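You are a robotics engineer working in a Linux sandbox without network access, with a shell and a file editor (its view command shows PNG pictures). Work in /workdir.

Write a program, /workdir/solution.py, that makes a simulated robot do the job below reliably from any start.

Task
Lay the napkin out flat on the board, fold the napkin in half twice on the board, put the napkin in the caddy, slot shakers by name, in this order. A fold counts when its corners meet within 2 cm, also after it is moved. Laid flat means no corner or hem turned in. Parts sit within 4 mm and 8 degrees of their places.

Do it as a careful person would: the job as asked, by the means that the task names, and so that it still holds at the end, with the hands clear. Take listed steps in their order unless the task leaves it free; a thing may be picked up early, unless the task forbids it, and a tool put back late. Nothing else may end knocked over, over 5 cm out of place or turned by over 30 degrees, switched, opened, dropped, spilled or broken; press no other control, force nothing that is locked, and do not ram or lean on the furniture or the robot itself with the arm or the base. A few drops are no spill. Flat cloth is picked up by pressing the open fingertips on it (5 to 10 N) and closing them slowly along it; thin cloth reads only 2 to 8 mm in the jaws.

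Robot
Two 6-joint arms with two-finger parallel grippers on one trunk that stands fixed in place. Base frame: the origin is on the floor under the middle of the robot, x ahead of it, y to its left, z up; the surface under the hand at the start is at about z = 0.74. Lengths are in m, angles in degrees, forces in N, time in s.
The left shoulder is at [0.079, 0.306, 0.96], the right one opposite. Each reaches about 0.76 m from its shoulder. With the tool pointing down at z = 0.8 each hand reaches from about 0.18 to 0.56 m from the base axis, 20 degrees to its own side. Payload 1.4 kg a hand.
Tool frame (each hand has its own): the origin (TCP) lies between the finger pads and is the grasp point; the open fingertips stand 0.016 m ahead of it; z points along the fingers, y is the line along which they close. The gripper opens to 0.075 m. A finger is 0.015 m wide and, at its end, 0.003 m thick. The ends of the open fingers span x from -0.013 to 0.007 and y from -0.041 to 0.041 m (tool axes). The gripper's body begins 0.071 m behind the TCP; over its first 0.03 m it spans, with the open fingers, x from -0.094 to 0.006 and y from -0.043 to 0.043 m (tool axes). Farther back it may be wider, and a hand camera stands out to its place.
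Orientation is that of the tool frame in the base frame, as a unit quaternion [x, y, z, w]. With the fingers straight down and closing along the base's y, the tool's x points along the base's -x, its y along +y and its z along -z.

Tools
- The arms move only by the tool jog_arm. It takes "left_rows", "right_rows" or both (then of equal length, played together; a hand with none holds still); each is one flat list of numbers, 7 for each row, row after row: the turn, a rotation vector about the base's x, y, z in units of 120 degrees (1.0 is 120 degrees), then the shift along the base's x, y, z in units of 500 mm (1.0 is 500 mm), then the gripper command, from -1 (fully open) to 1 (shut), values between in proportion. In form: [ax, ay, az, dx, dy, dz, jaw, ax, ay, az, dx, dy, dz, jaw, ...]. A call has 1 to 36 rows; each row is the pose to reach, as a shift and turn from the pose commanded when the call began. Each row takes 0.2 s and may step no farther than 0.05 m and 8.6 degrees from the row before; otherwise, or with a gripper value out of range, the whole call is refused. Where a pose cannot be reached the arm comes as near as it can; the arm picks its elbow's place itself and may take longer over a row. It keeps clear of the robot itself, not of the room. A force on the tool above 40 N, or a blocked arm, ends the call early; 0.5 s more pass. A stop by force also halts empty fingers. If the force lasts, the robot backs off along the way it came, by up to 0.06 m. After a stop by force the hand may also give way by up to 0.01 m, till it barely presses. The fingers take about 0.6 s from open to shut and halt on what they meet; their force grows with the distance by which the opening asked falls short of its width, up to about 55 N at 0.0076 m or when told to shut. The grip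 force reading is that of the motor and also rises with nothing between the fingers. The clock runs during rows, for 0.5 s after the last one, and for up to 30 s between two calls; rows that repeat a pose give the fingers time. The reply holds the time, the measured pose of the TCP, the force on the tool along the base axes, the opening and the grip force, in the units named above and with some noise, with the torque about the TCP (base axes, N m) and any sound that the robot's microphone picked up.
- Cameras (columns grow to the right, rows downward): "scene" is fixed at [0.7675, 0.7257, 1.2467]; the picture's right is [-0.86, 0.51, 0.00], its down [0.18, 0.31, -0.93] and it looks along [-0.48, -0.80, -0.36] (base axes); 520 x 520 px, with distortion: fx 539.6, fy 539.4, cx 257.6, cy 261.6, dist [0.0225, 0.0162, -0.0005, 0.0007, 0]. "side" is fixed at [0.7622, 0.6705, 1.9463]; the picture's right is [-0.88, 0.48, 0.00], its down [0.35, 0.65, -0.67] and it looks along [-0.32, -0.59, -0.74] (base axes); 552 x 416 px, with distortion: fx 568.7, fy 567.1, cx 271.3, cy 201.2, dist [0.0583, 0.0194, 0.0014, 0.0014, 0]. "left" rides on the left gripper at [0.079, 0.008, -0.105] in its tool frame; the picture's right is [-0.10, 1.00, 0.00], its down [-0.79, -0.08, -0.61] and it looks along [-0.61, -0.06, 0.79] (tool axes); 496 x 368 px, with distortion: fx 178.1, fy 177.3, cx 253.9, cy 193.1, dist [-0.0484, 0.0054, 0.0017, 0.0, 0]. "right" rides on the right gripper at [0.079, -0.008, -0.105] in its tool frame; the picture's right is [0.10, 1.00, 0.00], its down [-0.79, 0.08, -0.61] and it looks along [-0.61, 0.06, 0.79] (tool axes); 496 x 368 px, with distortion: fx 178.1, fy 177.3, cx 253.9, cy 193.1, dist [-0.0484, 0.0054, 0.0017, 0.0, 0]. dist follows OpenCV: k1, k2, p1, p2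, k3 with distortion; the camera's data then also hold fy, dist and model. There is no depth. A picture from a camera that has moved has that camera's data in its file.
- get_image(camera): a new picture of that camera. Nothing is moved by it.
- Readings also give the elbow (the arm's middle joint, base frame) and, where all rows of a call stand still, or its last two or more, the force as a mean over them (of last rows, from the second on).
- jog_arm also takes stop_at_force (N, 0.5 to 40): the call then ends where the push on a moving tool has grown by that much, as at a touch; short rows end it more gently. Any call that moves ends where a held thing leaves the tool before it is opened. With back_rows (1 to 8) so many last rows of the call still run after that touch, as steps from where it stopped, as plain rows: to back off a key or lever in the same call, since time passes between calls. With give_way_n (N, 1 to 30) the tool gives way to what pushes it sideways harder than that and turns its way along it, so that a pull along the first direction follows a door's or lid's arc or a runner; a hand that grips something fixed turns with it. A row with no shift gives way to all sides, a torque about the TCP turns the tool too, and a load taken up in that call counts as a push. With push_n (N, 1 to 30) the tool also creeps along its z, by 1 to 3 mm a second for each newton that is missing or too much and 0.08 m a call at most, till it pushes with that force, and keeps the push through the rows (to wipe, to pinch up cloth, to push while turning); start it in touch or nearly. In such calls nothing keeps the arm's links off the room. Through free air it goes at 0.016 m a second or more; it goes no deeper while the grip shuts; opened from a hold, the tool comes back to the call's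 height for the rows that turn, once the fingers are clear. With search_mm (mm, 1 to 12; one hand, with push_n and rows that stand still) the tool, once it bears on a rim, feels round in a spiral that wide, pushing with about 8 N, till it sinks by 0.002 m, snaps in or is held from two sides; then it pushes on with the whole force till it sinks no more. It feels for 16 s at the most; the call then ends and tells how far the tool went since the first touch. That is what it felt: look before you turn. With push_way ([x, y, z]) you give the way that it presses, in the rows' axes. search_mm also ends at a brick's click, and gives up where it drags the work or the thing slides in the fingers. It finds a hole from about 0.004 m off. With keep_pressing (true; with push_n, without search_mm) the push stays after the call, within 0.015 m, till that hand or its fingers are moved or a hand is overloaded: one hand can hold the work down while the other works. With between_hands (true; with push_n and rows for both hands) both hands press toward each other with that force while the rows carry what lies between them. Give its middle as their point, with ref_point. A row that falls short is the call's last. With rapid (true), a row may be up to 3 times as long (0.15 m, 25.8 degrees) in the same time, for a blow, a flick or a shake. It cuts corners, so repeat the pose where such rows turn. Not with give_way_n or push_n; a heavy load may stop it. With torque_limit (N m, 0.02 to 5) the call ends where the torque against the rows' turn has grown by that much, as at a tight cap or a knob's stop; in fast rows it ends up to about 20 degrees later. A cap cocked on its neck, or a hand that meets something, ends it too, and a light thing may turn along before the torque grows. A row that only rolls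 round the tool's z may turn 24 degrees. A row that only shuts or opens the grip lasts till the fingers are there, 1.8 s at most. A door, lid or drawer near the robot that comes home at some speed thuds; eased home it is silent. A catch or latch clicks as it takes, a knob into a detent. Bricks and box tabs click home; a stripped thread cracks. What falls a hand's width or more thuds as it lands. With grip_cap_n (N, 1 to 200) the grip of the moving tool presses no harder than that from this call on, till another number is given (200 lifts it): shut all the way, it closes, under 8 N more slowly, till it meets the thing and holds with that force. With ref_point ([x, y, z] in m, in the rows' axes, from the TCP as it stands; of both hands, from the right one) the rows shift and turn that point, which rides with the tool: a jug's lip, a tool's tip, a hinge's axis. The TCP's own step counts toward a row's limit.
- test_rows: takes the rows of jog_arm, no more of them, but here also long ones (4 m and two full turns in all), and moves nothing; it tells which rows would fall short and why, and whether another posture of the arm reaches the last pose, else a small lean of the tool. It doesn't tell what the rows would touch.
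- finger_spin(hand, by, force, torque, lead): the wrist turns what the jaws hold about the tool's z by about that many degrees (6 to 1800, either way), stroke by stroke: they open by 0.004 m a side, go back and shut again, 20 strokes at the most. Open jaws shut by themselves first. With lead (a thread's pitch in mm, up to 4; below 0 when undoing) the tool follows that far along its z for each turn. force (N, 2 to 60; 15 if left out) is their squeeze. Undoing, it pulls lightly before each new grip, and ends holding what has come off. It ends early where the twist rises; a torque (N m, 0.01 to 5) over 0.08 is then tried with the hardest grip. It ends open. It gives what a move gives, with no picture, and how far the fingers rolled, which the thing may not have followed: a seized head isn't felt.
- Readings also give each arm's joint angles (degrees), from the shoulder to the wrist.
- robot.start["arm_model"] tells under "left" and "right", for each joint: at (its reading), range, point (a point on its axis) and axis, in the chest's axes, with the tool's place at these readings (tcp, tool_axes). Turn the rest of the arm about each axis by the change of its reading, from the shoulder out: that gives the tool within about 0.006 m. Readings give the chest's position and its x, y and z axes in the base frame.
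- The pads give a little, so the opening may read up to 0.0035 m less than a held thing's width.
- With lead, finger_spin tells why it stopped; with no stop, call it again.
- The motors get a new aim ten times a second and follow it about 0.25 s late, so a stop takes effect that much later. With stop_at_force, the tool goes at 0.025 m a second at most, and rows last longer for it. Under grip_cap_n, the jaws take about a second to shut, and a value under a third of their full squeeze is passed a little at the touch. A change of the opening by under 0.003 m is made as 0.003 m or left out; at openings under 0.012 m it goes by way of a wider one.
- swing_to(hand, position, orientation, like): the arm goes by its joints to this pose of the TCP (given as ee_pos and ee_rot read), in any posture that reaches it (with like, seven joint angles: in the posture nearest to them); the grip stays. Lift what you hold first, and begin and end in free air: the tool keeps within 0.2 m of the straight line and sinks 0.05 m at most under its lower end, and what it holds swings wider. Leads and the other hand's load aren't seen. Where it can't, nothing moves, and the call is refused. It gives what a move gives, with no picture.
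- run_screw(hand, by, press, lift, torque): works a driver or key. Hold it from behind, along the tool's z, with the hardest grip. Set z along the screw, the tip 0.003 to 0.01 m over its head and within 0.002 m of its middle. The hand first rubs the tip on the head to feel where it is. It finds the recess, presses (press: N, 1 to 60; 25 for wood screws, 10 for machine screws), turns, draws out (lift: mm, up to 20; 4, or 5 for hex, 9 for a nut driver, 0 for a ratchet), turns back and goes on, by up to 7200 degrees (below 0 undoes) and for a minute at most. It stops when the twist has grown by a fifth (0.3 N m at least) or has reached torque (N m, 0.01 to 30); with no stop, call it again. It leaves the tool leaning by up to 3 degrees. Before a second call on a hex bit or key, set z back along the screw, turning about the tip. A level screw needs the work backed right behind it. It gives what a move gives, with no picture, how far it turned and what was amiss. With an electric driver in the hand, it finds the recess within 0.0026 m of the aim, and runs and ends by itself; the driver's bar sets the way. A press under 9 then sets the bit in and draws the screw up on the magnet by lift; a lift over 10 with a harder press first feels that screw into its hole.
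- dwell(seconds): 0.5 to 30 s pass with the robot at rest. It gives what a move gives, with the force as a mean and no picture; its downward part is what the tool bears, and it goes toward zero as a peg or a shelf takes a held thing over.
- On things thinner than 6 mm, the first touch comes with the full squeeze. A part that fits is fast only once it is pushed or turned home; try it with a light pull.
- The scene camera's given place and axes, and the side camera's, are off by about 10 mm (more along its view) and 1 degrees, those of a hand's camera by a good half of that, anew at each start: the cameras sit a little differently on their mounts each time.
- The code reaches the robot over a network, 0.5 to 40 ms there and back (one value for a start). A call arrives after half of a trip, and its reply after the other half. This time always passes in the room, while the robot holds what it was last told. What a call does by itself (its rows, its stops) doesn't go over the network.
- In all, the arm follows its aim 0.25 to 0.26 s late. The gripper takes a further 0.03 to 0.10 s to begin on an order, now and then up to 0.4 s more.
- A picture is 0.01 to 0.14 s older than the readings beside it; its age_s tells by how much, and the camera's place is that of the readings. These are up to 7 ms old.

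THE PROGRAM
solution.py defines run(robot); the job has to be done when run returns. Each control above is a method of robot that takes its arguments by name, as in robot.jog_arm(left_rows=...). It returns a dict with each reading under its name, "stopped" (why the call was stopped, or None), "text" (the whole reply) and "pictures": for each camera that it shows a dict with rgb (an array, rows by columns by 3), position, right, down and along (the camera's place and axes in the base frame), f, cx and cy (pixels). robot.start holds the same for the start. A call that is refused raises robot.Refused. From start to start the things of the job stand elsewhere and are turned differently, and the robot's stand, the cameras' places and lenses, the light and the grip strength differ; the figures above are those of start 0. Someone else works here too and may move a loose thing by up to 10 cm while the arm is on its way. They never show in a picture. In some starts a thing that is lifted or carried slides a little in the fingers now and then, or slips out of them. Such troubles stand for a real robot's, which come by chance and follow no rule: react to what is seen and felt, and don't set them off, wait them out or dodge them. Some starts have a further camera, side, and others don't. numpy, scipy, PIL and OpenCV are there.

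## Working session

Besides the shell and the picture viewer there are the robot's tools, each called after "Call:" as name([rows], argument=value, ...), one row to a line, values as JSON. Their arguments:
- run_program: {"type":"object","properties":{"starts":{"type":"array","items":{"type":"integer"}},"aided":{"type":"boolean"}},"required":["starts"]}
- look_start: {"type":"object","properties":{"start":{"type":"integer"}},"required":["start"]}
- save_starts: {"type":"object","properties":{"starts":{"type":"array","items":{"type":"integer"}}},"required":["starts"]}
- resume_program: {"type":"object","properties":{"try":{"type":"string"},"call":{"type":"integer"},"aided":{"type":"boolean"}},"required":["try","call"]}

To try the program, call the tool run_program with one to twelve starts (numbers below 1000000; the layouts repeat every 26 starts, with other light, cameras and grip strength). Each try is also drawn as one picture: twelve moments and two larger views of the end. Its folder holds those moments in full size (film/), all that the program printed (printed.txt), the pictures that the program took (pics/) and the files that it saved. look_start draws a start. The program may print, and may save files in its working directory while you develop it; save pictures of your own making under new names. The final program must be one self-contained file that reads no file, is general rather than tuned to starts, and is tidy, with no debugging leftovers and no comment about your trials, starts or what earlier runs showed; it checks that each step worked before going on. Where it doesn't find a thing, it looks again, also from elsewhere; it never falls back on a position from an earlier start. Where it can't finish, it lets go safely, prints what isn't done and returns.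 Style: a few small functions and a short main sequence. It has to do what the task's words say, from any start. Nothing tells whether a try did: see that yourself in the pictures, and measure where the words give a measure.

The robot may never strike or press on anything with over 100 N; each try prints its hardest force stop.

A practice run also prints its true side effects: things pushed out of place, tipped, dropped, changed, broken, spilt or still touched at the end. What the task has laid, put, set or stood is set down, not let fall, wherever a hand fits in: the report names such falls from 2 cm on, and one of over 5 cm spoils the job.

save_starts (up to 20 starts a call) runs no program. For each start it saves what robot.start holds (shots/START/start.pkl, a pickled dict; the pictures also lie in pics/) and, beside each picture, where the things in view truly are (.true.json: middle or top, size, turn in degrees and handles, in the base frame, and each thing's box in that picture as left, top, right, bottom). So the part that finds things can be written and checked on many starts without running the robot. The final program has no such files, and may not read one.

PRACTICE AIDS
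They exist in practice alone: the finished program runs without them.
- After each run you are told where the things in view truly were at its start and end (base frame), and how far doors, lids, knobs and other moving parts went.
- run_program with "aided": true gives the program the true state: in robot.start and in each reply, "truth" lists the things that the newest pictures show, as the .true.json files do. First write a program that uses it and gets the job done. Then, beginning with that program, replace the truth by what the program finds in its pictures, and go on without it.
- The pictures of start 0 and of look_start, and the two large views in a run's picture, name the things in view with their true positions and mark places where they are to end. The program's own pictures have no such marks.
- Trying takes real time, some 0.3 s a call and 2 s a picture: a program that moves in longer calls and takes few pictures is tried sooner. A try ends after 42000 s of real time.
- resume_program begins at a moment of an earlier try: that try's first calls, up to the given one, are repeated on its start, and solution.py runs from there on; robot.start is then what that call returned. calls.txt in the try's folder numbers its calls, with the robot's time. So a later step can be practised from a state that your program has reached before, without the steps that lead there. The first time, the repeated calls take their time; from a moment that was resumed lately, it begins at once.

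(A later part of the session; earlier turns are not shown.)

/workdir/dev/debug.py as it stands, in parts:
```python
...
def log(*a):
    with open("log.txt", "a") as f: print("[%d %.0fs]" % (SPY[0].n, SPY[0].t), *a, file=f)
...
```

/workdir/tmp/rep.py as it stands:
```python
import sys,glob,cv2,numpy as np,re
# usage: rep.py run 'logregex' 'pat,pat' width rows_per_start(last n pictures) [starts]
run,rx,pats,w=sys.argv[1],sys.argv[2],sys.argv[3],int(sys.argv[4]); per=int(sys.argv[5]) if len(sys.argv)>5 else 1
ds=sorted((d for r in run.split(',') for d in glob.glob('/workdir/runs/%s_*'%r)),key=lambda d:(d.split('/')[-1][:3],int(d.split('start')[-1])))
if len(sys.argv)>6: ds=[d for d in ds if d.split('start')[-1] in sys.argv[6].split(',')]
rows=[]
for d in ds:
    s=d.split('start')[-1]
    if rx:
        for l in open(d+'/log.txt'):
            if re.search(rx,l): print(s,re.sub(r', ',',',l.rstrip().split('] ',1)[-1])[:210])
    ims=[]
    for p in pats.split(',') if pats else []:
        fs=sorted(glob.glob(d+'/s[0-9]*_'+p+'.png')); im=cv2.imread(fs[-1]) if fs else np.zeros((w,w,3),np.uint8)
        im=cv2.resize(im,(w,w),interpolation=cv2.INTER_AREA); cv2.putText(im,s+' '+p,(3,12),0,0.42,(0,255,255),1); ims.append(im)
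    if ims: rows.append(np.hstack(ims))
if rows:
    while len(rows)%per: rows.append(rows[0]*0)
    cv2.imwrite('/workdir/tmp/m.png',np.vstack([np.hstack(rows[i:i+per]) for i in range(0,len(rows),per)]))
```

```bash
cd /workdir; python3 tmp/rep.py 118,119 '\] =|TROUBLE|peek|Unfinished|Error|closed' '' 100 | sed -E 's/ \[\[-?[0-9]+,-?[0-9]+,-?[0-9]+\],\[-?[0-9]+,-?[0-9]+,-?[0-9]+\],\[-?[0-9]+,-?[0-9]+,-?[0-9]+\],\[-?[0-9]+,-?[0-9]+,-?[0-9]+\]\]//' | cut -c1-130
```

```text
3198 =strip pairs [[-4,-7,-1],[5,10,0]] spread 316 open 0.5 top 15
3198 @peek z[ 1 53 61  2] open 0.47 err [115  25 121 167] A0.31 [150  99 188 251] b[  5 -16   2   9]
3198 peek True True -18 [[-14,3,12],[0,-1,4]] 0.0022
3198 @peek z[ 1 17 19  2] open 0.49 err [124  12  31 153] A0.42 [113 303 124 340] b[  8   4 601 -13]
3198 @peek z[  1 124 133   2] open 0.33 err [205  14   0 159] A0.33 [223 182 162 195] b[-174   15    0    0]
3198 @peek z[ 1 67 76  2] open 0.26 err [363  93   2 350] A0.38 [401 151 373  26] b[   2    8    1 -147]
3198 @peek z[ 1 21 28  3] open 0.26 err [241 127   1 176] A0.33 [217 152 199 157] b[ 6 11 55  2]
3198 =square pairs [[0,-5,0],[16,4,-6]] spread 17 open 0.27 top 23
3198 =swivelled pairs [[-5,2,0],[-3,-16,-5]] spread 16 open 0.27 top 23
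3198 closed -82 truly -79
3198 =caddy pairs [[-3,3,0],[-5,-13,-4]] spread 14 open 0.27 top 12
3199 =strip pairs [[-14,-9,-16],[3,27,-1]] spread 319 open 0.49 top 19
3199 @peek z[ 1 23 26 10] open 0.45 err [145  10  89 186] A0.29 [137 113 184 228] b[  0 -11   5   3]
3199 peek True False -31 [[1,1,-6],[-11,-8,-3]] 0.0023
3199 =again pairs [[-10,-11,-9],[11,13,-5]] spread 285 open 0.48 top 20
3199 @peek z[ 1 35 43  9] open 0.44 err [129  17  91 174] A0.30 [154 101 185 230] b[9 3 3 2]
3199 peek True True -15 [[8,6,0],[-10,-6,8]] 0.0023
3199 @peek z[ 1 15 19  9] open 0.47 err [124  28  10 130] A0.41 [ 99 307 141 318] b[10  4  3 -5]
3199     try: n,closed = fold_again(rig,n)
3199     closed = second_fold(rig,strip,depth)
3199 = name[:11]; return f(*a,**k)
3199     raise Unfinished("the napkin was lost while it was being folded")
3199 <run_path>.Unfinished: the napkin was lost while it was being folded
3200 =strip pairs [[-7,-8,-11],[-1,15,-3]] spread 318 open 0.49 top 17
3200 @peek z[ 1 14 11 10] open 0.44 err [167   6 112 205] A0.32 [165 116 191 212] b[-14   0   8   0]
3200 peek True False -45 [[2,2,-2],[-4,-4,-5]] 0.0022
3200 =again pairs [[-6,-8,-9],[8,5,-4]] spread 301 open 0.49 top 16
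3200 @peek z[ 1  5 28  9] open 0.43 err [178  12 112 202] A0.35 [172 124 192 254] b[ 52 -16  11   0]
3200 peek True False -40 [[-11,31,-13],[-2,-3,10]] 0.0065
3200 =again pairs [[-7,-8,-8],[-6,2,-12]] spread 289 open 0.48 top 22
3200 @peek z[ 1  7 18  4] open 0.43 err [165   8 100 219] A0.40 [182 121 208 245] b[16 -9 16  1]
3200 peek True False -40 [[7,6,-7],[15,10,4]] 0.0024
3200 =again pairs [[0,-16,-3],[-7,-11,-22]] spread 302 open 0.49 top 25
3200 =again pairs [[0,-16,-3],[-4,-10,-21]] spread 315 open 0.51 top 22
3200 @peek z[ 1  5 29  4] open 0.43 err [370 356 107 341] A0.76 [ 16 491 350 423] b[   0 -708   14   26]
3200 peek True False -44 [[14,10,22],[-6,-1,-2]] 0.0024
3200 =again pairs [[-1,-17,-3],[-5,-17,-24]] spread 295 open 0.48 top 26
3200 @peek z[60  1 23 69] open 0.45 err [152 102  40 116] A0.29 [187  77 164 236] b[8 3 9 0]
3200 peek False True -12 [[-2,0,18],[-6,7,27]] 0.0022
3200 @peek z[29  1 23 31] open 0.47 err [143  49  11 129] A0.46 [149 311 118 333] b[ -5 -28   5   5]
3200 @peek z[139   1  22 139] open 0.31 err [151  17   6 168] A0.29 [142 177 166 156] b[-1  0 11  0]
3200 @peek z[90  1 22 90] open 0.23 err [131   3  94 251] A0.23 [150 119 240 189] b[24  9  6 24]
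3200 @peek z[35  1 22 37] open 0.23 err [213   8 119 205] A0.19 [239 130 171  62] b[10  9  3  8]
3200 =square pairs [[18,-7,19],[8,-9,-20]] spread 52 open 0.23 top 48
3200 =swivelled pairs [[-29,1,-7],[-3,-9,-21]] spread 86 open 0.24 top 32
3200 closed -81 truly -83
3200 =caddy pairs [[-30,17,-9],[-2,1,-15]] spread 95 open 0.24 top 12
3204 =strip pairs [[-10,-4,-1],[4,7,-3]] spread 315 open 0.5 top 15
3204 @peek z[ 1 41 61  2] open 0.48 err [121  33 116 174] A0.30 [157  98 179 227] b[ 4 16  1  3]
3204 peek True True -18 [[1,2,23],[-1,0,4]] 0.0019
3204 @peek z[ 1 18 35  2] open 0.49 err [132  30   2 148] A0.46 [107 311 152 336] b[  8 -20   3 -10]
3204 @peek z[  1 125 142   2] open 0.33 err [352  14   1 352] A0.33 [375 164 411   6] b[ 5 10  1  0]
3204 @peek z[ 1 68 86  2] open 0.27 err [312  98   1 299] A0.28 [311 175 323  27] b[546 -22   3 140]
3204 @peek z[ 1 23 40  2] open 0.26 err [246 139  19 180] A0.27 [208 122 192 138] b[  0  15   7 -28]
3204 =square pairs [[13,1,0],[4,8,7]] spread 27 open 0.27 top 35
3204 =swivelled pairs [[-3,5,-1],[28,-26,4]] spread 38 open 0.28 top 24
3204 closed -70 truly -71
3204 =caddy pairs [[2,5,-1],[1,-31,3]] spread 31 open 0.27 top 17
3205 =strip pairs [[-20,-15,-22],[6,11,0]] spread 317 open 0.51 top 23
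3205 @peek z[ 1 25 35 24] open 0.45 err [125  28  94 164] A0.28 [164  78 184 225] b[4 3 1 2]
3205 peek True True -21 [[-3,7,-9],[-7,-7,1]] 0.0024
3205 @peek z[ 1  4 10 24] open 0.48 err [126   4  28 124] A0.43 [130 317 137 328] b[ 14  10 -19  -7]
3205 @peek z[  1 118 123  24] open 0.30 err [104  19   2 138] A0.26 [134 180 155 154] b[-9 14  2  4]
3205 @peek z[ 1 64 69 24] open 0.25 err [189 106   2 199] A0.30 [192 156 239 143] b[  7  10   1 -17]
3205 @peek z[ 1 11 17 17] open 0.26 err [250 139  20 134] A0.29 [232 120 162 173] b[ 4 12 13  7]
3205 =square pairs [[-4,-3,-1],[26,7,2]] spread 32 open 0.26 top 27
3205 =swivelled pairs [[-4,2,-1],[37,-13,3]] spread 42 open 0.27 top 33
3205 closed -34 truly -31
3205 =swivelled pairs [[-1,4,-1],[31,-36,1]] spread 48 open 0.27 top 36
3205 closed -70 truly -71
3205 =caddy pairs [[2,4,-1],[7,-44,1]] spread 46 open 0.28 top 16
3207 =strip pairs [[-1,-4,-1],[7,10,0]] spread 314 open 0.51 top 15
3207 @peek z[1 1 8 1] open 0.45 err [192 152 104 213] A0.32 [ 44 253 205 228] b[-12   8  19   9]
3207 peek True False -47 [[2,16,-12],[-1,0,-4]] 0.0017
3207 =again pairs [[1,-9,0],[14,12,-1]] spread 300 open 0.5 top 15
3207 @peek z[1 1 9 1] open 0.45 err [210  38 113 218] A0.35 [189 165 219 247] b[ 52 -52  20   2]
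3207 peek False False -1 [[-18,40,-10],[4,5,-2]] 0.0021
3207 =again pairs [[3,-10,0],[-9,-7,2]] spread 275 open 0.48 top 26
3207 =again pairs [[3,-11,0],[-12,-8,2]] spread 291 open 0.5 top 21
3207 =again pairs [[6,-16,0],[0,-2,2]] spread 264 open 0.49 top 30
3207 =again pairs [[5,-16,0],[0,-4,2]] spread 291 open 0.51 top 18
3207 @peek z[43  3  1 44] open 0.47 err [166 108  11 106] A0.28 [183  99 136 216] b[ 3  4 29  1]
3207 peek False True -13 [[-16,5,0],[0,-3,-1]] 0.0021
3207 @peek z[14  3  1  8] open 0.50 err [154  21  18 115] A0.46 [153 300 100 338] b[-13 -18   7   3]
3207 @peek z[127   1   1 123] open 0.31 err [160   0  26 211] A0.33 [160 150 242 217] b[ 0  5  0 42]
3207 @peek z[68  1  1 64] open 0.26 err [244   1  79 204] A0.34 [281 135 227 122] b[-317    3   10    7]
3207 @peek z[17  1  0 17] open 0.25 err [174   1 112 215] A0.28 [200 144 203 132] b[ -29 -101   -5    9]
3207 =square pairs [[9,24,-9],[8,0,0]] spread 35 open 0.25 top 27
3207 =swivelled pairs [[21,11,-11],[8,-4,0]] spread 35 open 0.26 top 29
3207 closed -77 truly -76
3207 =caddy pairs [[5,-9,-9],[2,-3,0]] spread 25 open 0.26 top 4
3208 =strip pairs [[-10,-9,-1],[-6,9,-1]] spread 317 open 0.51 top 15
3208 = name[:11]; return f(*a,**k)
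3208 or time.time() > WALL[0]: raise TimeoutError("cap")
3208 TimeoutError: cap
3213 =strip pairs [[-2,-9,0],[3,8,-12]] spread 315 open 0.5 top 18
3213 @peek z[ 1 16 52  1] open 0.45 err [153  10  80 194] A0.28 [169  81 182 236] b[3 1 4 2]
3213 peek True False -25 [[0,5,-12],[-8,-5,24]] 0.0022
3213 =again pairs [[-2,-11,0],[9,0,-25]] spread 298 open 0.5 top 26
3213 @peek z[ 1 15 52  1] open 0.44 err [151  15  80 190] A0.26 [140 102 182 226] b[  7 -21   3   2]
3213 peek True False -29 [[-5,1,-8],[-9,-4,29]] 0.0024
3213 =again pairs [[0,-13,0],[11,-2,-29]] spread 294 open 0.5 top 30
3213 =again pairs [[-1,-14,0],[10,-3,-21]] spread 313 open 0.51 top 22
3213 =again pairs [[-1,-14,0],[10,-3,-21]] spread 313 open 0.51 top 22
3213 @peek z[ 1 12 50  1] open 0.44 err [152  15  81 191] A0.27 [146 104 187 217] b[ 14 -36   4   3]
3213 peek True False -23 [[-2,3,-9],[-8,-4,29]] 0.0022
3213 =again pairs [[0,-15,0],[11,-1,-34]] spread 288 open 0.49 top 35
3213 =again pairs [[-1,-15,0],[8,-4,-31]] spread 305 open 0.51 top 32
3213     try: n,closed = fold_again(rig,n)
3213     raise Unfinished("the napkin is not folded twice")
3213 <run_path>.Unfinished: the napkin is not folded twice
3214 =strip pairs [[-5,-7,-1],[1,7,0]] spread 316 open 0.5 top 15
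3214 @peek z[ 1 39 41  2] open 0.46 err [129  28 112 182] A0.30 [159  96 182 235] b[ 4 14  2  2]
3214 peek True True -22 [[0,1,4],[-2,-1,6]] 0.0026
3214 @peek z[ 1 15 16  2] open 0.49 err [130   7   4 150] A0.46 [125 297 149 334] b[ 10   7   2 -10]
3214 @peek z[  1 123 124   2] open 0.30 err [351  21   4 353] A0.34 [376 165 396  10] b[-2 19  2  1]
3214 @peek z[ 1 71 72  2] open 0.27 err [230 103   3 277] A0.34 [212 170 305 135] b[15 13  2 43]
3214 @peek z[ 1 24 25  2] open 0.25 err [263 128   4 153] A0.31 [241 139 177 175] b[ 15   3  41 -15]
3214 =square pairs [[1,-7,-1],[5,10,-5]] spread 30 open 0.25 top 32
3214 =swivelled pairs [[12,-3,-10],[30,-4,9]] spread 50 open 0.27 top 30
3214 closed -52 truly -54
3214 =caddy pairs [[10,-7,-10],[12,-28,8]] spread 48 open 0.27 top 14
3215 =strip pairs [[-7,-9,-1],[-1,7,-1]] spread 318 open 0.51 top 14
3215 @peek z[ 1 40 47  2] open 0.47 err [124  21  96 181] A0.28 [156  93 178 213] b[ 0 18  1  2]
3215 peek True True -15 [[0,1,1],[-9,-10,8]] 0.0023
3215 @peek z[ 1 13 13  2] open 0.48 err [128   3   4 152] A0.47 [124 291 154 342] b[ 15   0  -2 -13]
3215 @peek z[  1 122 130   2] open 0.31 err [148   6   1 159] A0.29 [162 184 163 182] b[-117   -1    0    0]
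3215 @peek z[ 1 67 74  2] open 0.23 err [313  73   2 319] A0.35 [350 131 344  36] b[-20   5  -1   1]
3215 @peek z[ 1 16 23  2] open 0.26 err [236 127   1 176] A0.31 [204 147 198 160] b[ 18  14   3 -25]
3215 =square pairs [[-6,-8,-1],[16,6,1]] spread 26 open 0.27 top 24
3215 =swivelled pairs [[-8,7,-1],[9,-13,3]] spread 25 open 0.28 top 23
3215 closed -60 truly -63
3215 =caddy pairs [[-1,9,-1],[0,-14,0]] spread 33 open 0.28 top 15
3217 =strip pairs [[-11,-6,-1],[4,12,-8]] spread 317 open 0.5 top 15
3217 @peek z[ 1 24 37  2] open 0.46 err [144  21 102 191] A0.32 [155 126 183 235] b[  3 -12   3   3]
3217 peek False True -11 [[3,6,-5],[-9,-7,8]] 0.0023
3217 @peek z[ 1 10 18  2] open 0.48 err [128  46   2 145] A0.49 [190 245 152 331] b[   6 -166   -2   -7]
3217 @peek z[  1 114 125   2] open 0.32 err [281  12   2 286] A0.38 [290 185 326  69] b[-1  7  0  2]
3217 @peek z[ 1 64 76  2] open 0.29 err [314  85   1 300] A0.37 [331 173 325  65] b[-32  14   1 -11]
3217 @peek z[ 1 15 27  2] open 0.25 err [308 131   0 151] A0.36 [280 153 179 218] b[27  4 87  6]
3217 =square pairs [[-7,-4,-1],[20,15,6]] spread 34 open 0.25 top 33
3217 =swivelled pairs [[-3,6,-1],[44,-11,-1]] spread 54 open 0.25 top 33
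3217 closed -47 truly -50
3217 =swivelled pairs [[0,7,-1],[38,-33,3]] spread 61 open 0.26 top 33
3217 closed -77 truly -81
3217 =caddy pairs [[4,8,-1],[26,-35,0]] spread 56 open 0.26 top 14
3220 =strip pairs [[-10,-9,-1],[2,13,0]] spread 318 open 0.5 top 14
3220 @peek z[ 1 45 58  2] open 0.46 err [122  26 100 182] A0.28 [158  83 177 214] b[2 6 3 2]
3220 peek True True -25 [[0,0,3],[-8,-8,16]] 0.0021
3220 @peek z[ 1 16 21  2] open 0.49 err [130  14   8 146] A0.46 [117 306 152 334] b[13  0  2 -9]
3220 @peek z[  1 122 130   2] open 0.31 err [331  14   1 312] A0.40 [349 178 362  62] b[ 30  15   4 -19]
3220 @peek z[ 1 67 75  2] open 0.29 err [191  83   2 275] A0.32 [181 176 303 159] b[ 8 15  3 -4]
3220 @peek z[ 1 21 30  2] open 0.27 err [243 105   1 154] A0.29 [229 158 172 166] b[   6    1 -101    0]
3220 =square pairs [[-8,-9,-1],[21,13,4]] spread 45 open 0.28 top 27
3220 =swivelled pairs [[-1,12,-1],[17,-29,2]] spread 67 open 0.28 top 29
3220 closed -73 truly -79
3220 =caddy pairs [[4,9,-3],[-1,-24,1]] spread 59 open 0.28 top 12
3149 =strip pairs [[-6,-4,-1],[9,29,0]] spread 315 open 0.51 top 14
3149 @peek z[ 1 40 59  2] open 0.48 err [117  22 108 172] A0.30 [144 100 187 237] b[3 0 3 8]
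3149 peek True True -16 [[-2,-2,1],[-6,-6,20]] 0.0018
3149 @peek z[ 1 13 26  2] open 0.50 err [120  20  11 133] A0.44 [110 324 138 322] b[ 4 -3 -2 -5]
3149 @peek z[  1 120 134   2] open 0.31 err [171  11   2 158] A0.28 [180 172 163 172] b[-14  19   0   2]
3149 @peek z[ 1 71 87  2] open 0.25 err [304  83   2 303] A0.26 [343 133 333   7] b[31 11  2 12]
3149 @peek z[ 1 19 36  1] open 0.24 err [227 118   2 204] A0.27 [213 133 229 130] b[ 17   6 273   3]
3149 =square pairs [[-3,1,0],[17,-29,-16]] spread 46 open 0.24 top 27
3149 =swivelled pairs [[0,3,0],[-28,-15,-12]] spread 50 open 0.24 top 27
3149 closed -51 truly -60
3149 =caddy pairs [[5,2,-1],[-35,9,-12]] spread 51 open 0.24 top 10
3150 =strip pairs [[-4,-6,-1],[4,8,0]] spread 316 open 0.5 top 14
3150 @peek z[ 1 56 65  2] open 0.46 err [117  23 106 172] A0.30 [153  94 186 239] b[5 0 5 7]
3150 peek True True -18 [[0,2,10],[-11,-7,19]] 0.0022
3150 @peek z[ 1 21 21  2] open 0.49 err [131  14  19 155] A0.43 [117 307 150 336] b[  6   8 -13  -9]
3150 @peek z[  1 127 134   2] open 0.32 err [219   8   8 162] A0.33 [225 183 156 198] b[-15533     17      3      1]
3150 @peek z[ 1 74 80  2] open 0.24 err [213  80   2 236] A0.27 [220 136 265 101] b[  6  11   2 -22]
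3150 @peek z[ 1 30 36  2] open 0.25 err [229 118   6 167] A0.28 [205 139 190 123] b[  0  13 352  13]
3150 =square pairs [[-1,-2,-1],[17,-2,-5]] spread 19 open 0.25 top 26
3150 =swivelled pairs [[-1,1,-1],[-10,-12,-6]] spread 18 open 0.26 top 25
3150 closed -76 truly -77
3150 =caddy pairs [[-2,3,-1],[-9,-5,1]] spread 22 open 0.28 top 12
3158 =strip pairs [[-5,-9,-1],[-3,14,-1]] spread 322 open 0.51 top 15
3158 @peek z[ 1 45 54  2] open 0.47 err [121  32 114 173] A0.31 [159  95 184 240] b[ 5 11  1  5]
3158 peek True True -21 [[0,0,3],[-4,-5,12]] 0.0022
3158 @peek z[ 1 16 20  2] open 0.48 err [126  20   2 153] A0.46 [117 310 154 330] b[ 9 -2 -1 -6]
3158 @peek z[  1 123 128   2] open 0.34 err [125  19   2 156] A0.30 [156 182 158 186] b[-3 -4  0  0]
3158 @peek z[ 1 70 75  2] open 0.26 err [205 107   3 240] A0.32 [197 155 269 153] b[12 10  1  0]
3158 @peek z[ 1 26 31  2] open 0.25 err [238 128   1 169] A0.32 [218 155 195 163] b[  8   8 119  -8]
3158 =square pairs [[-2,-6,-1],[11,-2,1]] spread 20 open 0.26 top 24
3158 =swivelled pairs [[-4,4,-2],[1,-10,-2]] spread 24 open 0.26 top 24
3158 closed -79 truly -81
3158 =caddy pairs [[-1,5,-1],[-3,-6,0]] spread 23 open 0.26 top 13
3159 =strip pairs [[2,-21,0],[-57,8,-1]] spread 320 open 0.51 top 15
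3159 =again pairs [[3,-21,0],[-57,9,-1]] spread 321 open 0.51 top 15
3159 @peek z[ 1 46 34  1] open 0.45 err [ 87  25 119 166] A0.32 [145 116 175 267] b[ 0 19 -1  8]
3159 peek True True -22 [[-1,-2,-2],[22,27,-14]] 0.0021
3159 @peek z[ 1 10 15  1] open 0.47 err [100   4   8 160] A0.47 [129 283 167 370] b[ 8 -4  2 -8]
3159 @peek z[ 1 12 18  2] open 0.47 err [ 94   7   7 160] A0.47 [134 269 167 357] b[ 12  -3   2 -12]
3159     try: n,closed = fold_again(rig,n)
3159     closed = second_fold(rig,strip,depth)
3159 = name[:11]; return f(*a,**k)
3159     raise Unfinished("the napkin was lost while it was being folded")
3159 <run_path>.Unfinished: the napkin was lost while it was being folded
3160     raise Unfinished("the napkin does not lie flat")
3160 <run_path>.Unfinished: the napkin does not lie flat
3203 =strip pairs [[-6,-11,-1],[1,10,-9]] spread 320 open 0.5 top 15
3203 =again pairs [[-5,-12,-1],[1,10,-9]] spread 320 open 0.5 top 15
3203 @peek z[50  1  9 45] open 0.48 err [181 119  18 115] A0.30 [176 108 138 226] b[ 1  3 13  5]
3203 peek True True -23 [[2,-4,5],[-1,-1,0]] 0.0024
3203 @peek z[19  1  9 13] open 0.49 err [206  59  23 165] A0.57 [182 330 146 319] b[-14   2  -6   6]
3203 @peek z[123   1  10 120] open 0.34 err [163   4  28 156] A0.31 [162 168 186 222] b[  1   3   3 -25]
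3203 @peek z[69  1  9 65] open 0.24 err [215   1  87 182] A0.29 [241 132 187 153] b[12  1  6  0]
3203 @peek z[21  1  8 18] open 0.24 err [176   2 128 249] A0.31 [204 139 224 171] b[-18 -86  11  19]
3203 =square pairs [[2,4,-5],[2,10,-1]] spread 36 open 0.26 top 28
3203 =swivelled pairs [[-5,2,-1],[8,5,-1]] spread 40 open 0.27 top 28
3203 closed -78 truly -75
3203 =caddy pairs [[-11,7,-5],[7,3,1]] spread 43 open 0.27 top 12
3206 =strip pairs [[-11,-6,-1],[1,14,-13]] spread 318 open 0.49 top 15
3206 @peek z[ 1 48 54  2] open 0.47 err [123  39 122 173] A0.31 [163 101 175 237] b[2 4 3 2]
3206 peek True True -19 [[0,1,9],[0,0,15]] 0.0023
3206 @peek z[ 1 21 26  2] open 0.49 err [134  18   0 144] A0.46 [118 303 154 331] b[14  3  2 -5]
3206 @peek z[  1 128 132   2] open 0.31 err [386  21   1 384] A0.36 [380 194 432  18] b[-184    0    4  -94]
3206 @peek z[ 1 74 78  2] open 0.28 err [325  97   2 323] A0.32 [348 173 349  11] b[-18  15   4 -19]
3206 @peek z[ 1 26 30  2] open 0.26 err [259 136   3 181] A0.32 [226 149 204 169] b[  7  11 -25   2]
3206 =square pairs [[-8,-5,-1],[7,10,2]] spread 17 open 0.27 top 26
3206 =swivelled pairs [[-3,-7,-3],[39,8,0]] spread 42 open 0.27 top 28
3206 closed -60 truly -60
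3206 =caddy pairs [[5,8,-2],[23,-23,-2]] spread 36 open 0.27 top 15
3209     raise Unfinished("the napkin does not lie flat")
3209 <run_path>.Unfinished: the napkin does not lie flat
3219 =strip pairs [[-11,-11,-1],[-4,8,-1]] spread 319 open 0.51 top 15
3219 @peek z[ 1 38 36  2] open 0.47 err [121  26 113 173] A0.30 [147 113 175 229] b[0 1 3 3]
3219 peek False True -10 [[-1,-1,-3],[1,0,-1]] 0.0026
3219 @peek z[ 1 14 11  2] open 0.49 err [129   3   1 144] A0.43 [130 281 153 333] b[ 14  11  -5 -10]
3219 @peek z[  1 119 117   2] open 0.32 err [131   9   2 154] A0.27 [131 185 160 182] b[-19  18   2  -2]
3219 @peek z[ 1 66 64  2] open 0.25 err [186 102   2 189] A0.27 [179 142 225 145] b[  7   7   4 -11]
3219 @peek z[ 1 22 20  2] open 0.25 err [216 113   3 155] A0.25 [192 142 181 146] b[   7    7 -157   -5]
3219 =square pairs [[-11,-4,-1],[3,5,4]] spread 23 open 0.26 top 29
3219 =swivelled pairs [[-7,9,-1],[3,-2,2]] spread 17 open 0.26 top 24
3219 closed -44 truly -43
3219 =swivelled pairs [[-2,11,-1],[1,-3,3]] spread 18 open 0.26 top 24
3219 closed -72 truly -69
3219 =caddy pairs [[4,10,-1],[0,-2,1]] spread 18 open 0.26 top 7
3221 =strip pairs [[-7,-12,-10],[-18,4,-1]] spread 321 open 0.51 top 14
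3221 @peek z[ 1 51 52 11] open 0.47 err [121  15 128 167] A0.33 [129 140 177 250] b[  0 -20   1   4]
3221 peek True True -15 [[-3,-2,5],[2,2,6]] 0.0019
3221 @peek z[ 1 15 20 11] open 0.49 err [147  23   8 153] A0.46 [124 308 152 337] b[  4   0 -12 -11]
3221 @peek z[  1 118 120  11] open 0.33 err [229   3   5 165] A0.31 [233 196 164 203] b[-55   4   1  -2]
3221 @peek z[ 1 70 72 12] open 0.25 err [207  92   3 224] A0.30 [196 144 250 123] b[  1   4   2 -33]
3221 @peek z[ 1 23 25  7] open 0.26 err [251 132   2 156] A0.33 [213 145 178 181] b[-3  8 21 10]
3221 =square pairs [[-2,-12,-7],[1,3,4]] spread 21 open 0.27 top 27
3221 =swivelled pairs [[6,9,0],[-9,-5,-5]] spread 19 open 0.27 top 27
3221 closed -61 truly -62
3221 =caddy pairs [[-5,12,-5],[8,-4,1]] spread 23 open 0.26 top 16
```

```bash
cd /workdir; cat > tmp/stages.py <<'EOF'
import sys,glob,re,numpy as np
runs=sys.argv[1].split(','); tags=sys.argv[2].split(',')
for d in sorted(d for r in runs for d in glob.glob('/workdir/runs/%s_*'%r)):
    s=d.split('start')[-1]; out={}; side=None
    for l in open(d+'/log.txt'):
        m=re.search(r'\] side (-?1)',l)
        if m: side=int(m.group(1))
        m=re.search(r'\] [#=](\w+) (\[\[.*?\]\])',l)
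        if m and m.group(1) in tags:
            C=np.array(eval(m.group(2))); t=re.search(r'tips (\[\[.*?\]\])',l)
            out[m.group(1)]=(C,np.array(eval(t.group(1))) if t else None)
    if 'square' not in out: continue
    print(s,'L%d'%(int(s)%26),'V%d'%(int(s)%3),'side',side)
    order=[0,3,2,1] if side==-1 else [1,2,3,0]
    for t in tags:
        if t in out:
            C,T=out[t]; D=C[order]-C[order[0]]
            print('   %-9s'%t,' '.join('%4d%4d%3d |'%tuple(v) for v in D[1:]),'sp %d'%max(np.linalg.norm(a-b) for a in C for b in C), '' if T is None or t in('heldC','carried') else 'tip%4d%4d%3d'%tuple(T[0 if side==-1 else 1]-C[order[0]]))
EOF
python3 tmp/stages.py 118,119 low,freeE,downA,opened,square
```

```text
3198 L0 V0 side -1
   low          3  10  4 |   10  25 29 |   30  15 22 | sp 40 tip 147  15 21
   freeE        0   8  2 |    6  23 27 |   26  14 20 | sp 35 tip 185 109128
   downA        1   6  1 |    6  19 29 |   25  11 19 | sp 35 tip 186 112126
   opened       0   5  0 |   -1   9 24 |   14   7 14 | sp 25 tip 186 112126
   square       0   5  0 |   -4   2 12 |   12   6  6 | sp 17 
3200 L2 V2 side 1
   low         -4   8 21 |   20  -6 37 |   35   0 36 | sp 50 tip 146 -25 23
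   freeE       -4   8 21 |   14  -2 36 |   30   2 34 | sp 45 tip 193-152128
   downA       -9  10 20 |   11   8 32 |   26  11 29 | sp 40 tip 200-153128
   opened      -8  10 21 |   11  14 27 |   29   8 43 | sp 52 tip 201-153129
   square      -8   9 20 |    5   0 28 |   23  -7 47 | sp 52 
3204 L6 V0 side -1
   low          6   8  1 |   14  13 40 |   23  21 23 | sp 44 tip 134  63 23
   freeE        7   8  1 |   12  12 39 |   21  21 22 | sp 42 tip 176 161126
   downA        6   8  2 |   14   5 33 |   21  19 19 | sp 36 tip 177 162126
   opened       5   6  1 |  -10   0 24 |   11  14 11 | sp 28 tip 177 162126
   square       5   6  1 |  -13  -1  0 |    9  14  8 | sp 27 
3205 L7 V1 side -1
   low         20  12 22 |   27  21 21 |   43  19 16 | sp 49 tip 136  26 16
   freeE        7   9 16 |   17  17 16 |   33  16 10 | sp 38 tip 160  -6 46
   downA        7   9 16 |   17  18 16 |   33  16 10 | sp 38 tip 160  -6 46
   opened       3   6  3 |   11  15 25 |   30  11 18 | sp 36 tip 160  -7 46
   square       4   3  1 |    0   2 15 |   26   9 17 | sp 32 
3207 L9 V0 side 1
   low         -5  -5  0 |   28 -32 19 |   40 -15 23 | sp 51 tip 140 -32 24
   freeE       -5  -6 -1 |   17 -33 16 |   27 -15 16 | sp 40 tip 189-135129
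   downA       -8  -3  0 |   11 -31 16 |   22 -13 15 | sp 37 tip 191-135128
   opened      -8   1  0 |    6 -24 25 |   16   1 21 | sp 38 tip 191-135128
   square      -8   0  0 |    5 -21 26 |   14   3 17 | sp 35 
3214 L16 V1 side -1
   low          3   9  1 |   26  21 26 |   29  20 25 | sp 43 tip 137  46 22
   freeE       -1   9  1 |   22  17 24 |   26  16 23 | sp 38 tip 153  16 58
   downA        0   7  1 |   17  15 19 |   20  15 18 | sp 30 tip 155  13 57
   opened      -1   7  1 |   12   3 29 |   16  13 22 | sp 31 tip 155  13 57
   square      -1   7  1 |   11   2 27 |   16  12 22 | sp 29 
3215 L17 V2 side -1
   low          5   9  1 |   18  18 25 |   32  11 18 | sp 38 tip 147   1 20
   freeE        5   8  1 |   14  18 22 |   27  11 15 | sp 32 tip 192 134130
   downA        6   8  1 |   10  14 23 |   26   9 15 | sp 31 tip 194 130130
   opened       6   8  1 |    4  -3 24 |   18  -6 19 | sp 26 tip 194 130130
   square       6   8  1 |    0 -16 12 |   16 -10 13 | sp 27 
3217 L19 V1 side -1
   low          8  10  1 |    6  29 28 |   26  28 16 | sp 41 tip 130  66 20
   freeE        8   7  1 |    5  25 26 |   25  24 14 | sp 37 tip 143  38 35
   downA        8   8  1 |    1  22 25 |   21  27 13 | sp 36 tip 143  38 35
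   opened       8   6  0 |    1  13 14 |   19  26 12 | sp 34 tip 143  40 35
   square       7   4  1 |    0  10  6 |   20  25 12 | sp 34 
3220 L22 V1 side -1
   low          7  11  1 |   -7  54 30 |    9  52 21 | sp 62 tip 113  88 21
   freeE        7  11  1 |  -11  54 29 |    6  52 20 | sp 62 tip 153 185126
   downA        6  13  1 |  -13  47 30 |    4  50 20 | sp 57 tip 153 186126
   opened       8   7  1 |  -28  37 22 |   -6  49 16 | sp 51 tip 153 186126
   square       8   9  1 |  -28  31  6 |   -7  44 10 | sp 45 
3149 L3 V2 side -1
   low          6   3  1 |   20  15 37 |   33  16 21 | sp 44 tip 152  15 21
   freeE        4  -2  0 |   17  14 35 |   29  16 18 | sp 41 tip 188 141123
   downA        3  -2  0 |   13   5 30 |   26  12 16 | sp 33 tip 192 140122
   opened       2  -2  0 |    5  38 23 |   38  18 21 | sp 47 tip 192 141122
   square       3  -1  0 |    7  39 23 |   24  10  7 | sp 46 
3150 L4 V0 side -1
   low          2   3  1 |   16  20 35 |   32  10 29 | sp 44 tip 151  12 23
   freeE        2   3  1 |   15  20 35 |   31  10 29 | sp 43 tip 191 107129
   downA        1   2  1 |    7  20 30 |   23  13 21 | sp 36 tip 192 116127
   opened       1   1  0 |    1  23 26 |   15  11 20 | sp 34 tip 193 121127
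   square       1   2  1 |   -4   0 19 |   13  -2 14 | sp 19 
3158 L12 V2 side -1
   low          3   6  1 |   20  17 26 |   29  11 21 | sp 37 tip 139   7 15
   freeE        2   8  1 |   20  27 30 |   30  22 25 | sp 45 tip 177 122141
   downA        1   7  1 |   11  20 22 |   22  16 17 | sp 32 tip 176 123140
   opened       2   5  1 |    1  19 17 |   11  16 13 | sp 25 tip 177 124140
   square       2   6  1 |   -1  16  9 |   10  14 10 | sp 19 
3203 L5 V2 side 1
   low         -1 -10  8 |   34 -10 21 |   34  -6 24 | sp 42 tip 156  -4 16
   freeE       -2 -10  7 |   31  -9 17 |   31  -5 20 | sp 37 tip 202-132132
   downA       -1 -10  7 |   35   0 18 |   35   4 20 | sp 40 tip 207-127127
   opened      -2  -8  1 |   25   5 21 |   36  12 24 | sp 48 tip 207-127127
   square      -2 -10  1 |   19  14 10 |   21  18  5 | sp 36 
3206 L8 V2 side -1
   low          7   8  1 |   14  21 30 |   20  22 26 | sp 39 tip 134  65 23
   freeE        7   7  1 |   13  20 29 |   18  21 25 | sp 37 tip 174 197126
   downA        7   6  1 |    8  13 25 |   13  16 21 | sp 29 tip 173 197125
   opened       8   5  1 |   -2   3 19 |    4  11 16 | sp 20 tip 174 197126
   square       8   5  1 |   -3   1 11 |    4  11 13 | sp 17 
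3219 L21 V0 side -1
   low         12   3  1 |   36   9 17 |   37   6 19 | sp 42 tip 148  -2 17
   freeE       11   5  1 |   33  27 19 |   34  24 21 | sp 46 tip 184  94135
   downA       12   4  1 |   24  24 13 |   25  21 15 | sp 36 tip 188  92135
   opened      11   3  1 |   18   9 24 |   22  17 27 | sp 38 tip 188  92135
   square      11   4  1 |   13   1 12 |   16   6 16 | sp 23 
3221 L23 V2 side -1
   low          1  13  6 |   24  13 26 |   21  16 24 | sp 37 tip 152  31 22
   freeE        1  13  6 |   23  13 24 |   20  16 22 | sp 35 tip 185 161127
   downA        2  12  8 |   24   9 21 |   21  13 20 | sp 33 tip 186 161127
   opened       2  12  7 |   18  -2 15 |   18   1 16 | sp 24 tip 187 161127
   square       2  12  7 |   15  -3  0 |   16   0  4 | sp 21 
```

```bash
cd /workdir; python3 tmp/rep.py 118,119 '' 'pdownA,popened,square,swivelled' 240 2 3198,3204,3205,3214,3215,3217,3220,3206,3150,3158,3219,3221
```

```text
(no output)
```

View /workdir/tmp/m.png

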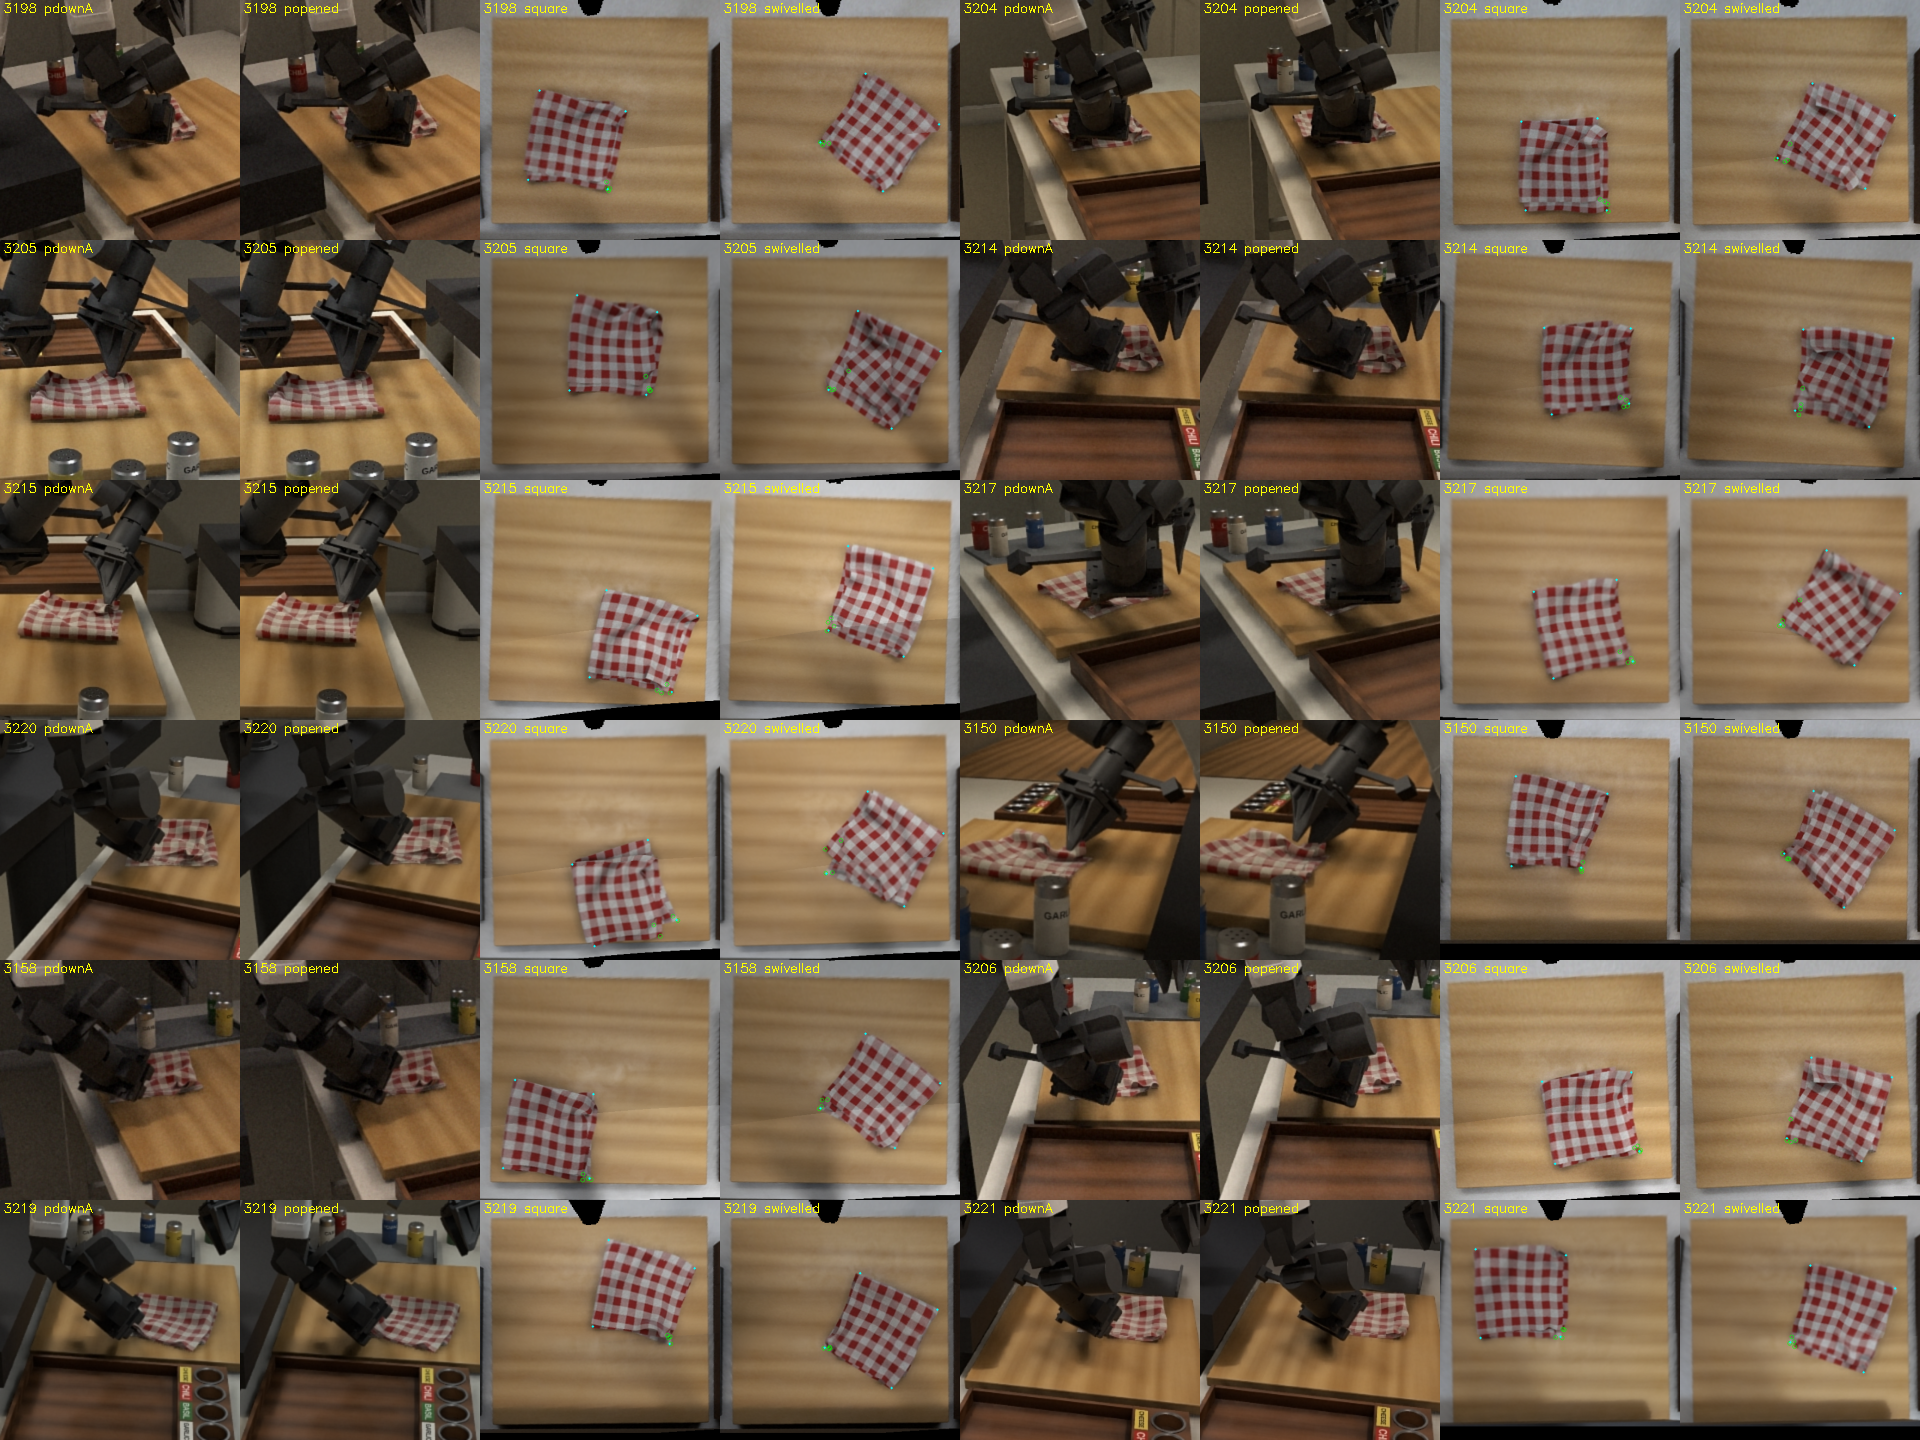

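```bash
cd /workdir; ls; ls tmp | head -100 | tr '\n' ' '; echo; for f in exp/[efghpqr]*.py; do echo "$f $(stat -c %y $f | cut -c6-16) $(grep -o '^def [a-z_0-9]*' $f | cut -c5- | tr '\n' ' ')"; done | sort -k2,3
```

```text
__pycache__
build.sh
dev
exp
last.sh
parts
parts_old111
parts_old115
parts_old117
pics
runs
shots
show.py
solution.py
start0
tmp
60_cloth_shake.py 60_cloth_v2.py 60_cloth_v3.py 60_old.py calls.py cl.py coll.pkl crop.py ds.py ed.py ev2.py ev_sv.py ev_sv0.py evn.py f1.py f2.py f3.py fits.pkl gar.py h10.py h11.py h5.py h6.py h7.py h8.py h9.py hd.py hemv.py load.py ly.py ly2.py m.png m1.png m2.png m3.png mk12.py mk14.py mk15.py mk16.py mk17.py mk18.py mk19.py mk3.py mkr2.py mock.py mont.py nk.py pin.py queue.txt r1.txt r2.txt raw.py reach.py rep.py replay.py seq.py sh.py stages.py summ.py sv.py t1.py t10.py t11.py t12.py t2.py t20.py t21.py t22.py t3.py t3.sh t4.py t5.py t6.py t7.py t8.py t9.py tab.py tab2.py tq.py tuck.py u1.py u2.py v5.py v6.py v7.py vv.py zoomc.py 
exp/e1.py 12-28 03:35 experiment 
exp/e2.py 12-28 04:00 experiment 
exp/e3.py 12-28 04:08 experiment 
exp/e5.py 12-28 04:49 experiment 
exp/e4.py 12-28 04:51 experiment 
exp/e6.py 12-28 05:31 experiment 
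exp/e7.py 12-28 05:48 experiment 
exp/e8.py 12-28 05:56 press_turn experiment 
exp/e9.py 12-28 06:00 experiment truth_now 
exp/e10.py 12-28 06:18 experiment truth_now 
exp/e12.py 12-28 06:47 experiment 
exp/e11.py 12-28 06:51 fold2 experiment 
exp/e13.py 12-28 07:02 both experiment 
exp/e14.py 12-28 07:13 fold2 experiment 
exp/e15.py 12-28 07:39 zoom rolled edge_push experiment 
exp/e16.py 12-28 07:56 rolled zoom edge_push play experiment 
exp/e17.py 12-28 08:06 side_look experiment 
exp/e18.py 12-28 08:11 rolled zoom edge_push fold2 stow experiment 
exp/e19.py 12-28 08:25 rolled zoom experiment 
exp/e20.py 12-28 08:31 side_look experiment 
exp/e21.py 12-28 08:39 rolled zoom edge_push fold2 stow experiment 
exp/p1.py 12-28 08:57 survey sight near_look pick_up pairs flatten fold1 fold2 stow experiment 
exp/q1.py 12-28 09:23 experiment 
exp/p2.py 12-28 11:22 experiment 
exp/f2.py 12-28 12:55 stroke experiment 
exp/f3.py 12-28 13:37 experiment 
exp/f4.py 12-28 13:38 experiment 
exp/f5.py 12-28 14:54 stroke2 experiment 
exp/f6.py 12-28 15:18 fold1 fold2 snap2 experiment 
exp/f7.py 12-28 16:09 experiment 
exp/g1.py 12-28 16:46 twist long_axis fold2 snap2 experiment 
exp/g2.py 12-28 16:57 glide experiment 
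exp/g3.py 12-28 17:15 snap2 tips drape experiment 
exp/g4.py 12-28 17:29 trial experiment 
exp/g5.py 12-28 17:55 flip experiment 
exp/p3.py 12-28 18:14 experiment 
exp/h1.py 12-28 18:56 pack experiment 
exp/p4.py 12-28 19:17 experiment 
exp/p5.py 12-28 21:59 first_pinch fold1 fold2 both experiment 
exp/p6.py 12-28 22:25 first_pinch fold1 fold2 pat experiment 
exp/p7.py 12-28 22:57 fold_middle fold_flip experiment 
exp/p8.py 12-28 23:22 lay_over fold_a fold_b experiment 
exp/p9.py 12-28 23:48 flip experiment 
exp/f1.py 12-29 00:18 first_pinch fold1 
exp/p10.py 12-29 00:18 close_on ridge fold_middle flip experiment 
exp/p11.py 12-29 00:52 close_on ridge fold_middle experiment 
exp/q2.py 12-29 01:43 experiment 
exp/p12.py 12-29 01:49 fold_again experiment 
exp/p13.py 12-29 02:29 fold_again experiment 
exp/p14.py 12-29 03:02 grip_on drape2 lay2 pick_up_f fold_again carry experiment 
exp/p15.py 12-29 03:42 grip_on drape2 lay2 pick_up_f fold_again carry open_corner tap gather experiment 
exp/p16.py 12-29 04:40 grip_on pick_up_f carry open_corner hands_at landing lay2 fold_again experiment 
exp/p17.py 12-29 05:24 turned_about swivel turn_strip grip_on on_outline take_end open_corner hands_at drape2 flip2 close_up sweep iron carry experiment 
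exp/p18.py 12-29 06:03 turned_about swivel turn_strip grip_on on_outline open_corner take_end hands_at lower_corner drape2 close_up nip gather carry experiment 
exp/p19.py 12-29 07:37 open_corner close_up iron carry experiment 
exp/r1.py 12-29 08:41 lean_toward page_fold experiment 
exp/r2.py 12-29 09:27 lean_toward page_fold low_arc experiment 
exp/r3.py 12-29 10:53 swivel side_carry experiment 
exp/r4.py 12-29 15:32 clock experiment 
```

```bash
cd /workdir; for r in $(ls runs | cut -c1-3 | sort -u); do d=$(ls -d runs/${r}_* | head -1); echo "$r $(ls -d runs/${r}_* | wc -l) $(stat -c %y $d | cut -c9-16)"; done | tr '\n' ';'; echo; ls runs/118_start3198 | head -80 | tr '\n' ' '; du -sh runs; df -h /workdir | tail -1
```

```text
003 1 29 15:13;004 1 29 15:13;005 2 29 15:13;006 1 29 15:13;007 1 29 15:13;008 1 29 15:13;009 1 29 15:13;010 1 29 15:13;011 12 29 15:13;012 1 29 15:13;013 1 29 15:13;014 1 29 15:13;015 1 29 15:13;016 1 29 15:13;017 1 29 15:13;018 1 29 15:13;019 1 29 15:13;020 1 29 15:13;021 1 29 15:13;022 1 29 15:13;023 1 29 15:13;024 1 29 15:13;025 1 29 15:13;026 1 29 15:13;027 1 29 15:13;028 1 29 15:13;029 1 29 15:13;030 1 29 15:13;031 1 29 15:13;032 1 29 15:13;033 2 29 15:13;034 1 29 15:13;035 1 29 15:13;036 1 29 15:13;037 1 29 15:13;038 1 29 15:13;039 1 29 15:13;040 1 29 15:13;041 1 29 15:13;042 1 29 15:13;043 1 29 15:13;044 1 29 15:13;045 1 29 15:13;046 1 29 15:13;047 1 29 15:13;048 1 29 15:13;049 1 29 15:13;050 1 29 15:13;051 1 29 15:13;052 5 29 15:13;053 1 29 15:13;054 3 29 15:13;055 3 29 15:14;056 4 29 15:14;057 6 29 15:14;058 1 29 15:14;059 1 29 15:14;060 1 29 15:14;061 1 29 15:14;062 1 29 15:14;063 1 29 15:14;064 1 29 15:14;065 6 29 15:14;066 1 29 15:14;067 1 29 15:14;068 1 29 15:14;069 1 29 15:14;070 1 29 15:14;071 1 29 15:14;072 1 29 15:14;073 1 29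 15:14;074 1 29 15:14;075 1 29 15:14;076 1 29 15:14;077 1 29 15:14;078 1 29 15:14;079 1 29 15:14;080 1 29 15:14;081 1 29 15:14;082 1 29 15:14;083 1 29 15:14;084 1 29 15:14;085 1 29 15:14;086 1 29 15:14;087 1 29 15:14;088 1 29 15:14;089 1 29 15:14;090 1 29 15:14;091 1 29 15:14;092 4 29 15:14;093 6 29 15:14;094 9 29 15:15;095 12 29 15:15;096 12 29 15:16;097 12 29 15:16;098 12 29 15:16;099 1 29 15:16;100 1 29 15:16;101 1 29 15:16;102 12 29 15:16;103 12 29 15:16;104 6 29 15:17;105 12 29 15:17;106 12 29 15:17;107 12 29 15:17;108 12 29 15:17;109 12 29 15:18;110 12 29 15:18;111 12 29 15:18;112 12 29 15:19;113 1 29 15:19;114 1 29 15:19;115 12 29 15:19;116 12 29 15:20;117 12 29 15:20;118 12 29 16:07;119 12 29 17:47;
calls.pkl calls.txt cp017.pkl cp029.pkl cp040.pkl cp052.pkl cp065.pkl cp078.pkl cp090.pkl cp103.pkl cp116.pkl cp138.pkl cp141.pkl cp150.pkl cp163.pkl cp167.pkl cp188.pkl cp192.pkl cp200.pkl cp213.pkl cp232.pkl film film.png k017_start.pkl k029_draw_corner.pkl k040_draw_corner.pkl k052_draw_corner.pkl k065_draw_corner.pkl k078_unroll_corn.pkl k090_draw_corner.pkl k103_draw_corner.pkl k116_draw_corner.pkl k138_first_fold.pkl k141_first_fold.pkl k150_strip.pkl k163_peek.pkl k167_peek.pkl k188_peek.pkl k192_peek.pkl k200_peek.pkl k213_square.pkl k232_swivelled.pkl log.txt pics printed.txt s017_start.png s029_draw_corner.png s040_draw_corner.png s052_draw_corner.png s065_draw_corner.png s078_unroll_corn.png s090_draw_corner.png s103_draw_corner.png s116_draw_corner.png s138_first_fold.png s141_first_fold.png s144_pplaced.png s150_strip.png s161_pheldA.png s163_peek.png s164_peek.png s167_peek.png s183_pheldE.png s186_ptop2.png s187_top2.png s188_peek.png s191_pmid.png s192_peek.png s195_plow.png s199_pfreeE.png s200_peek.png s204_pdownA.png s205_downA.png s207_popened.png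 s213_square.png s232_swivelled.png s241_pheldC.png s243_pcarried.png solution.py 12G	runs
/dev/vda        252G   14G   69G  17% /
```

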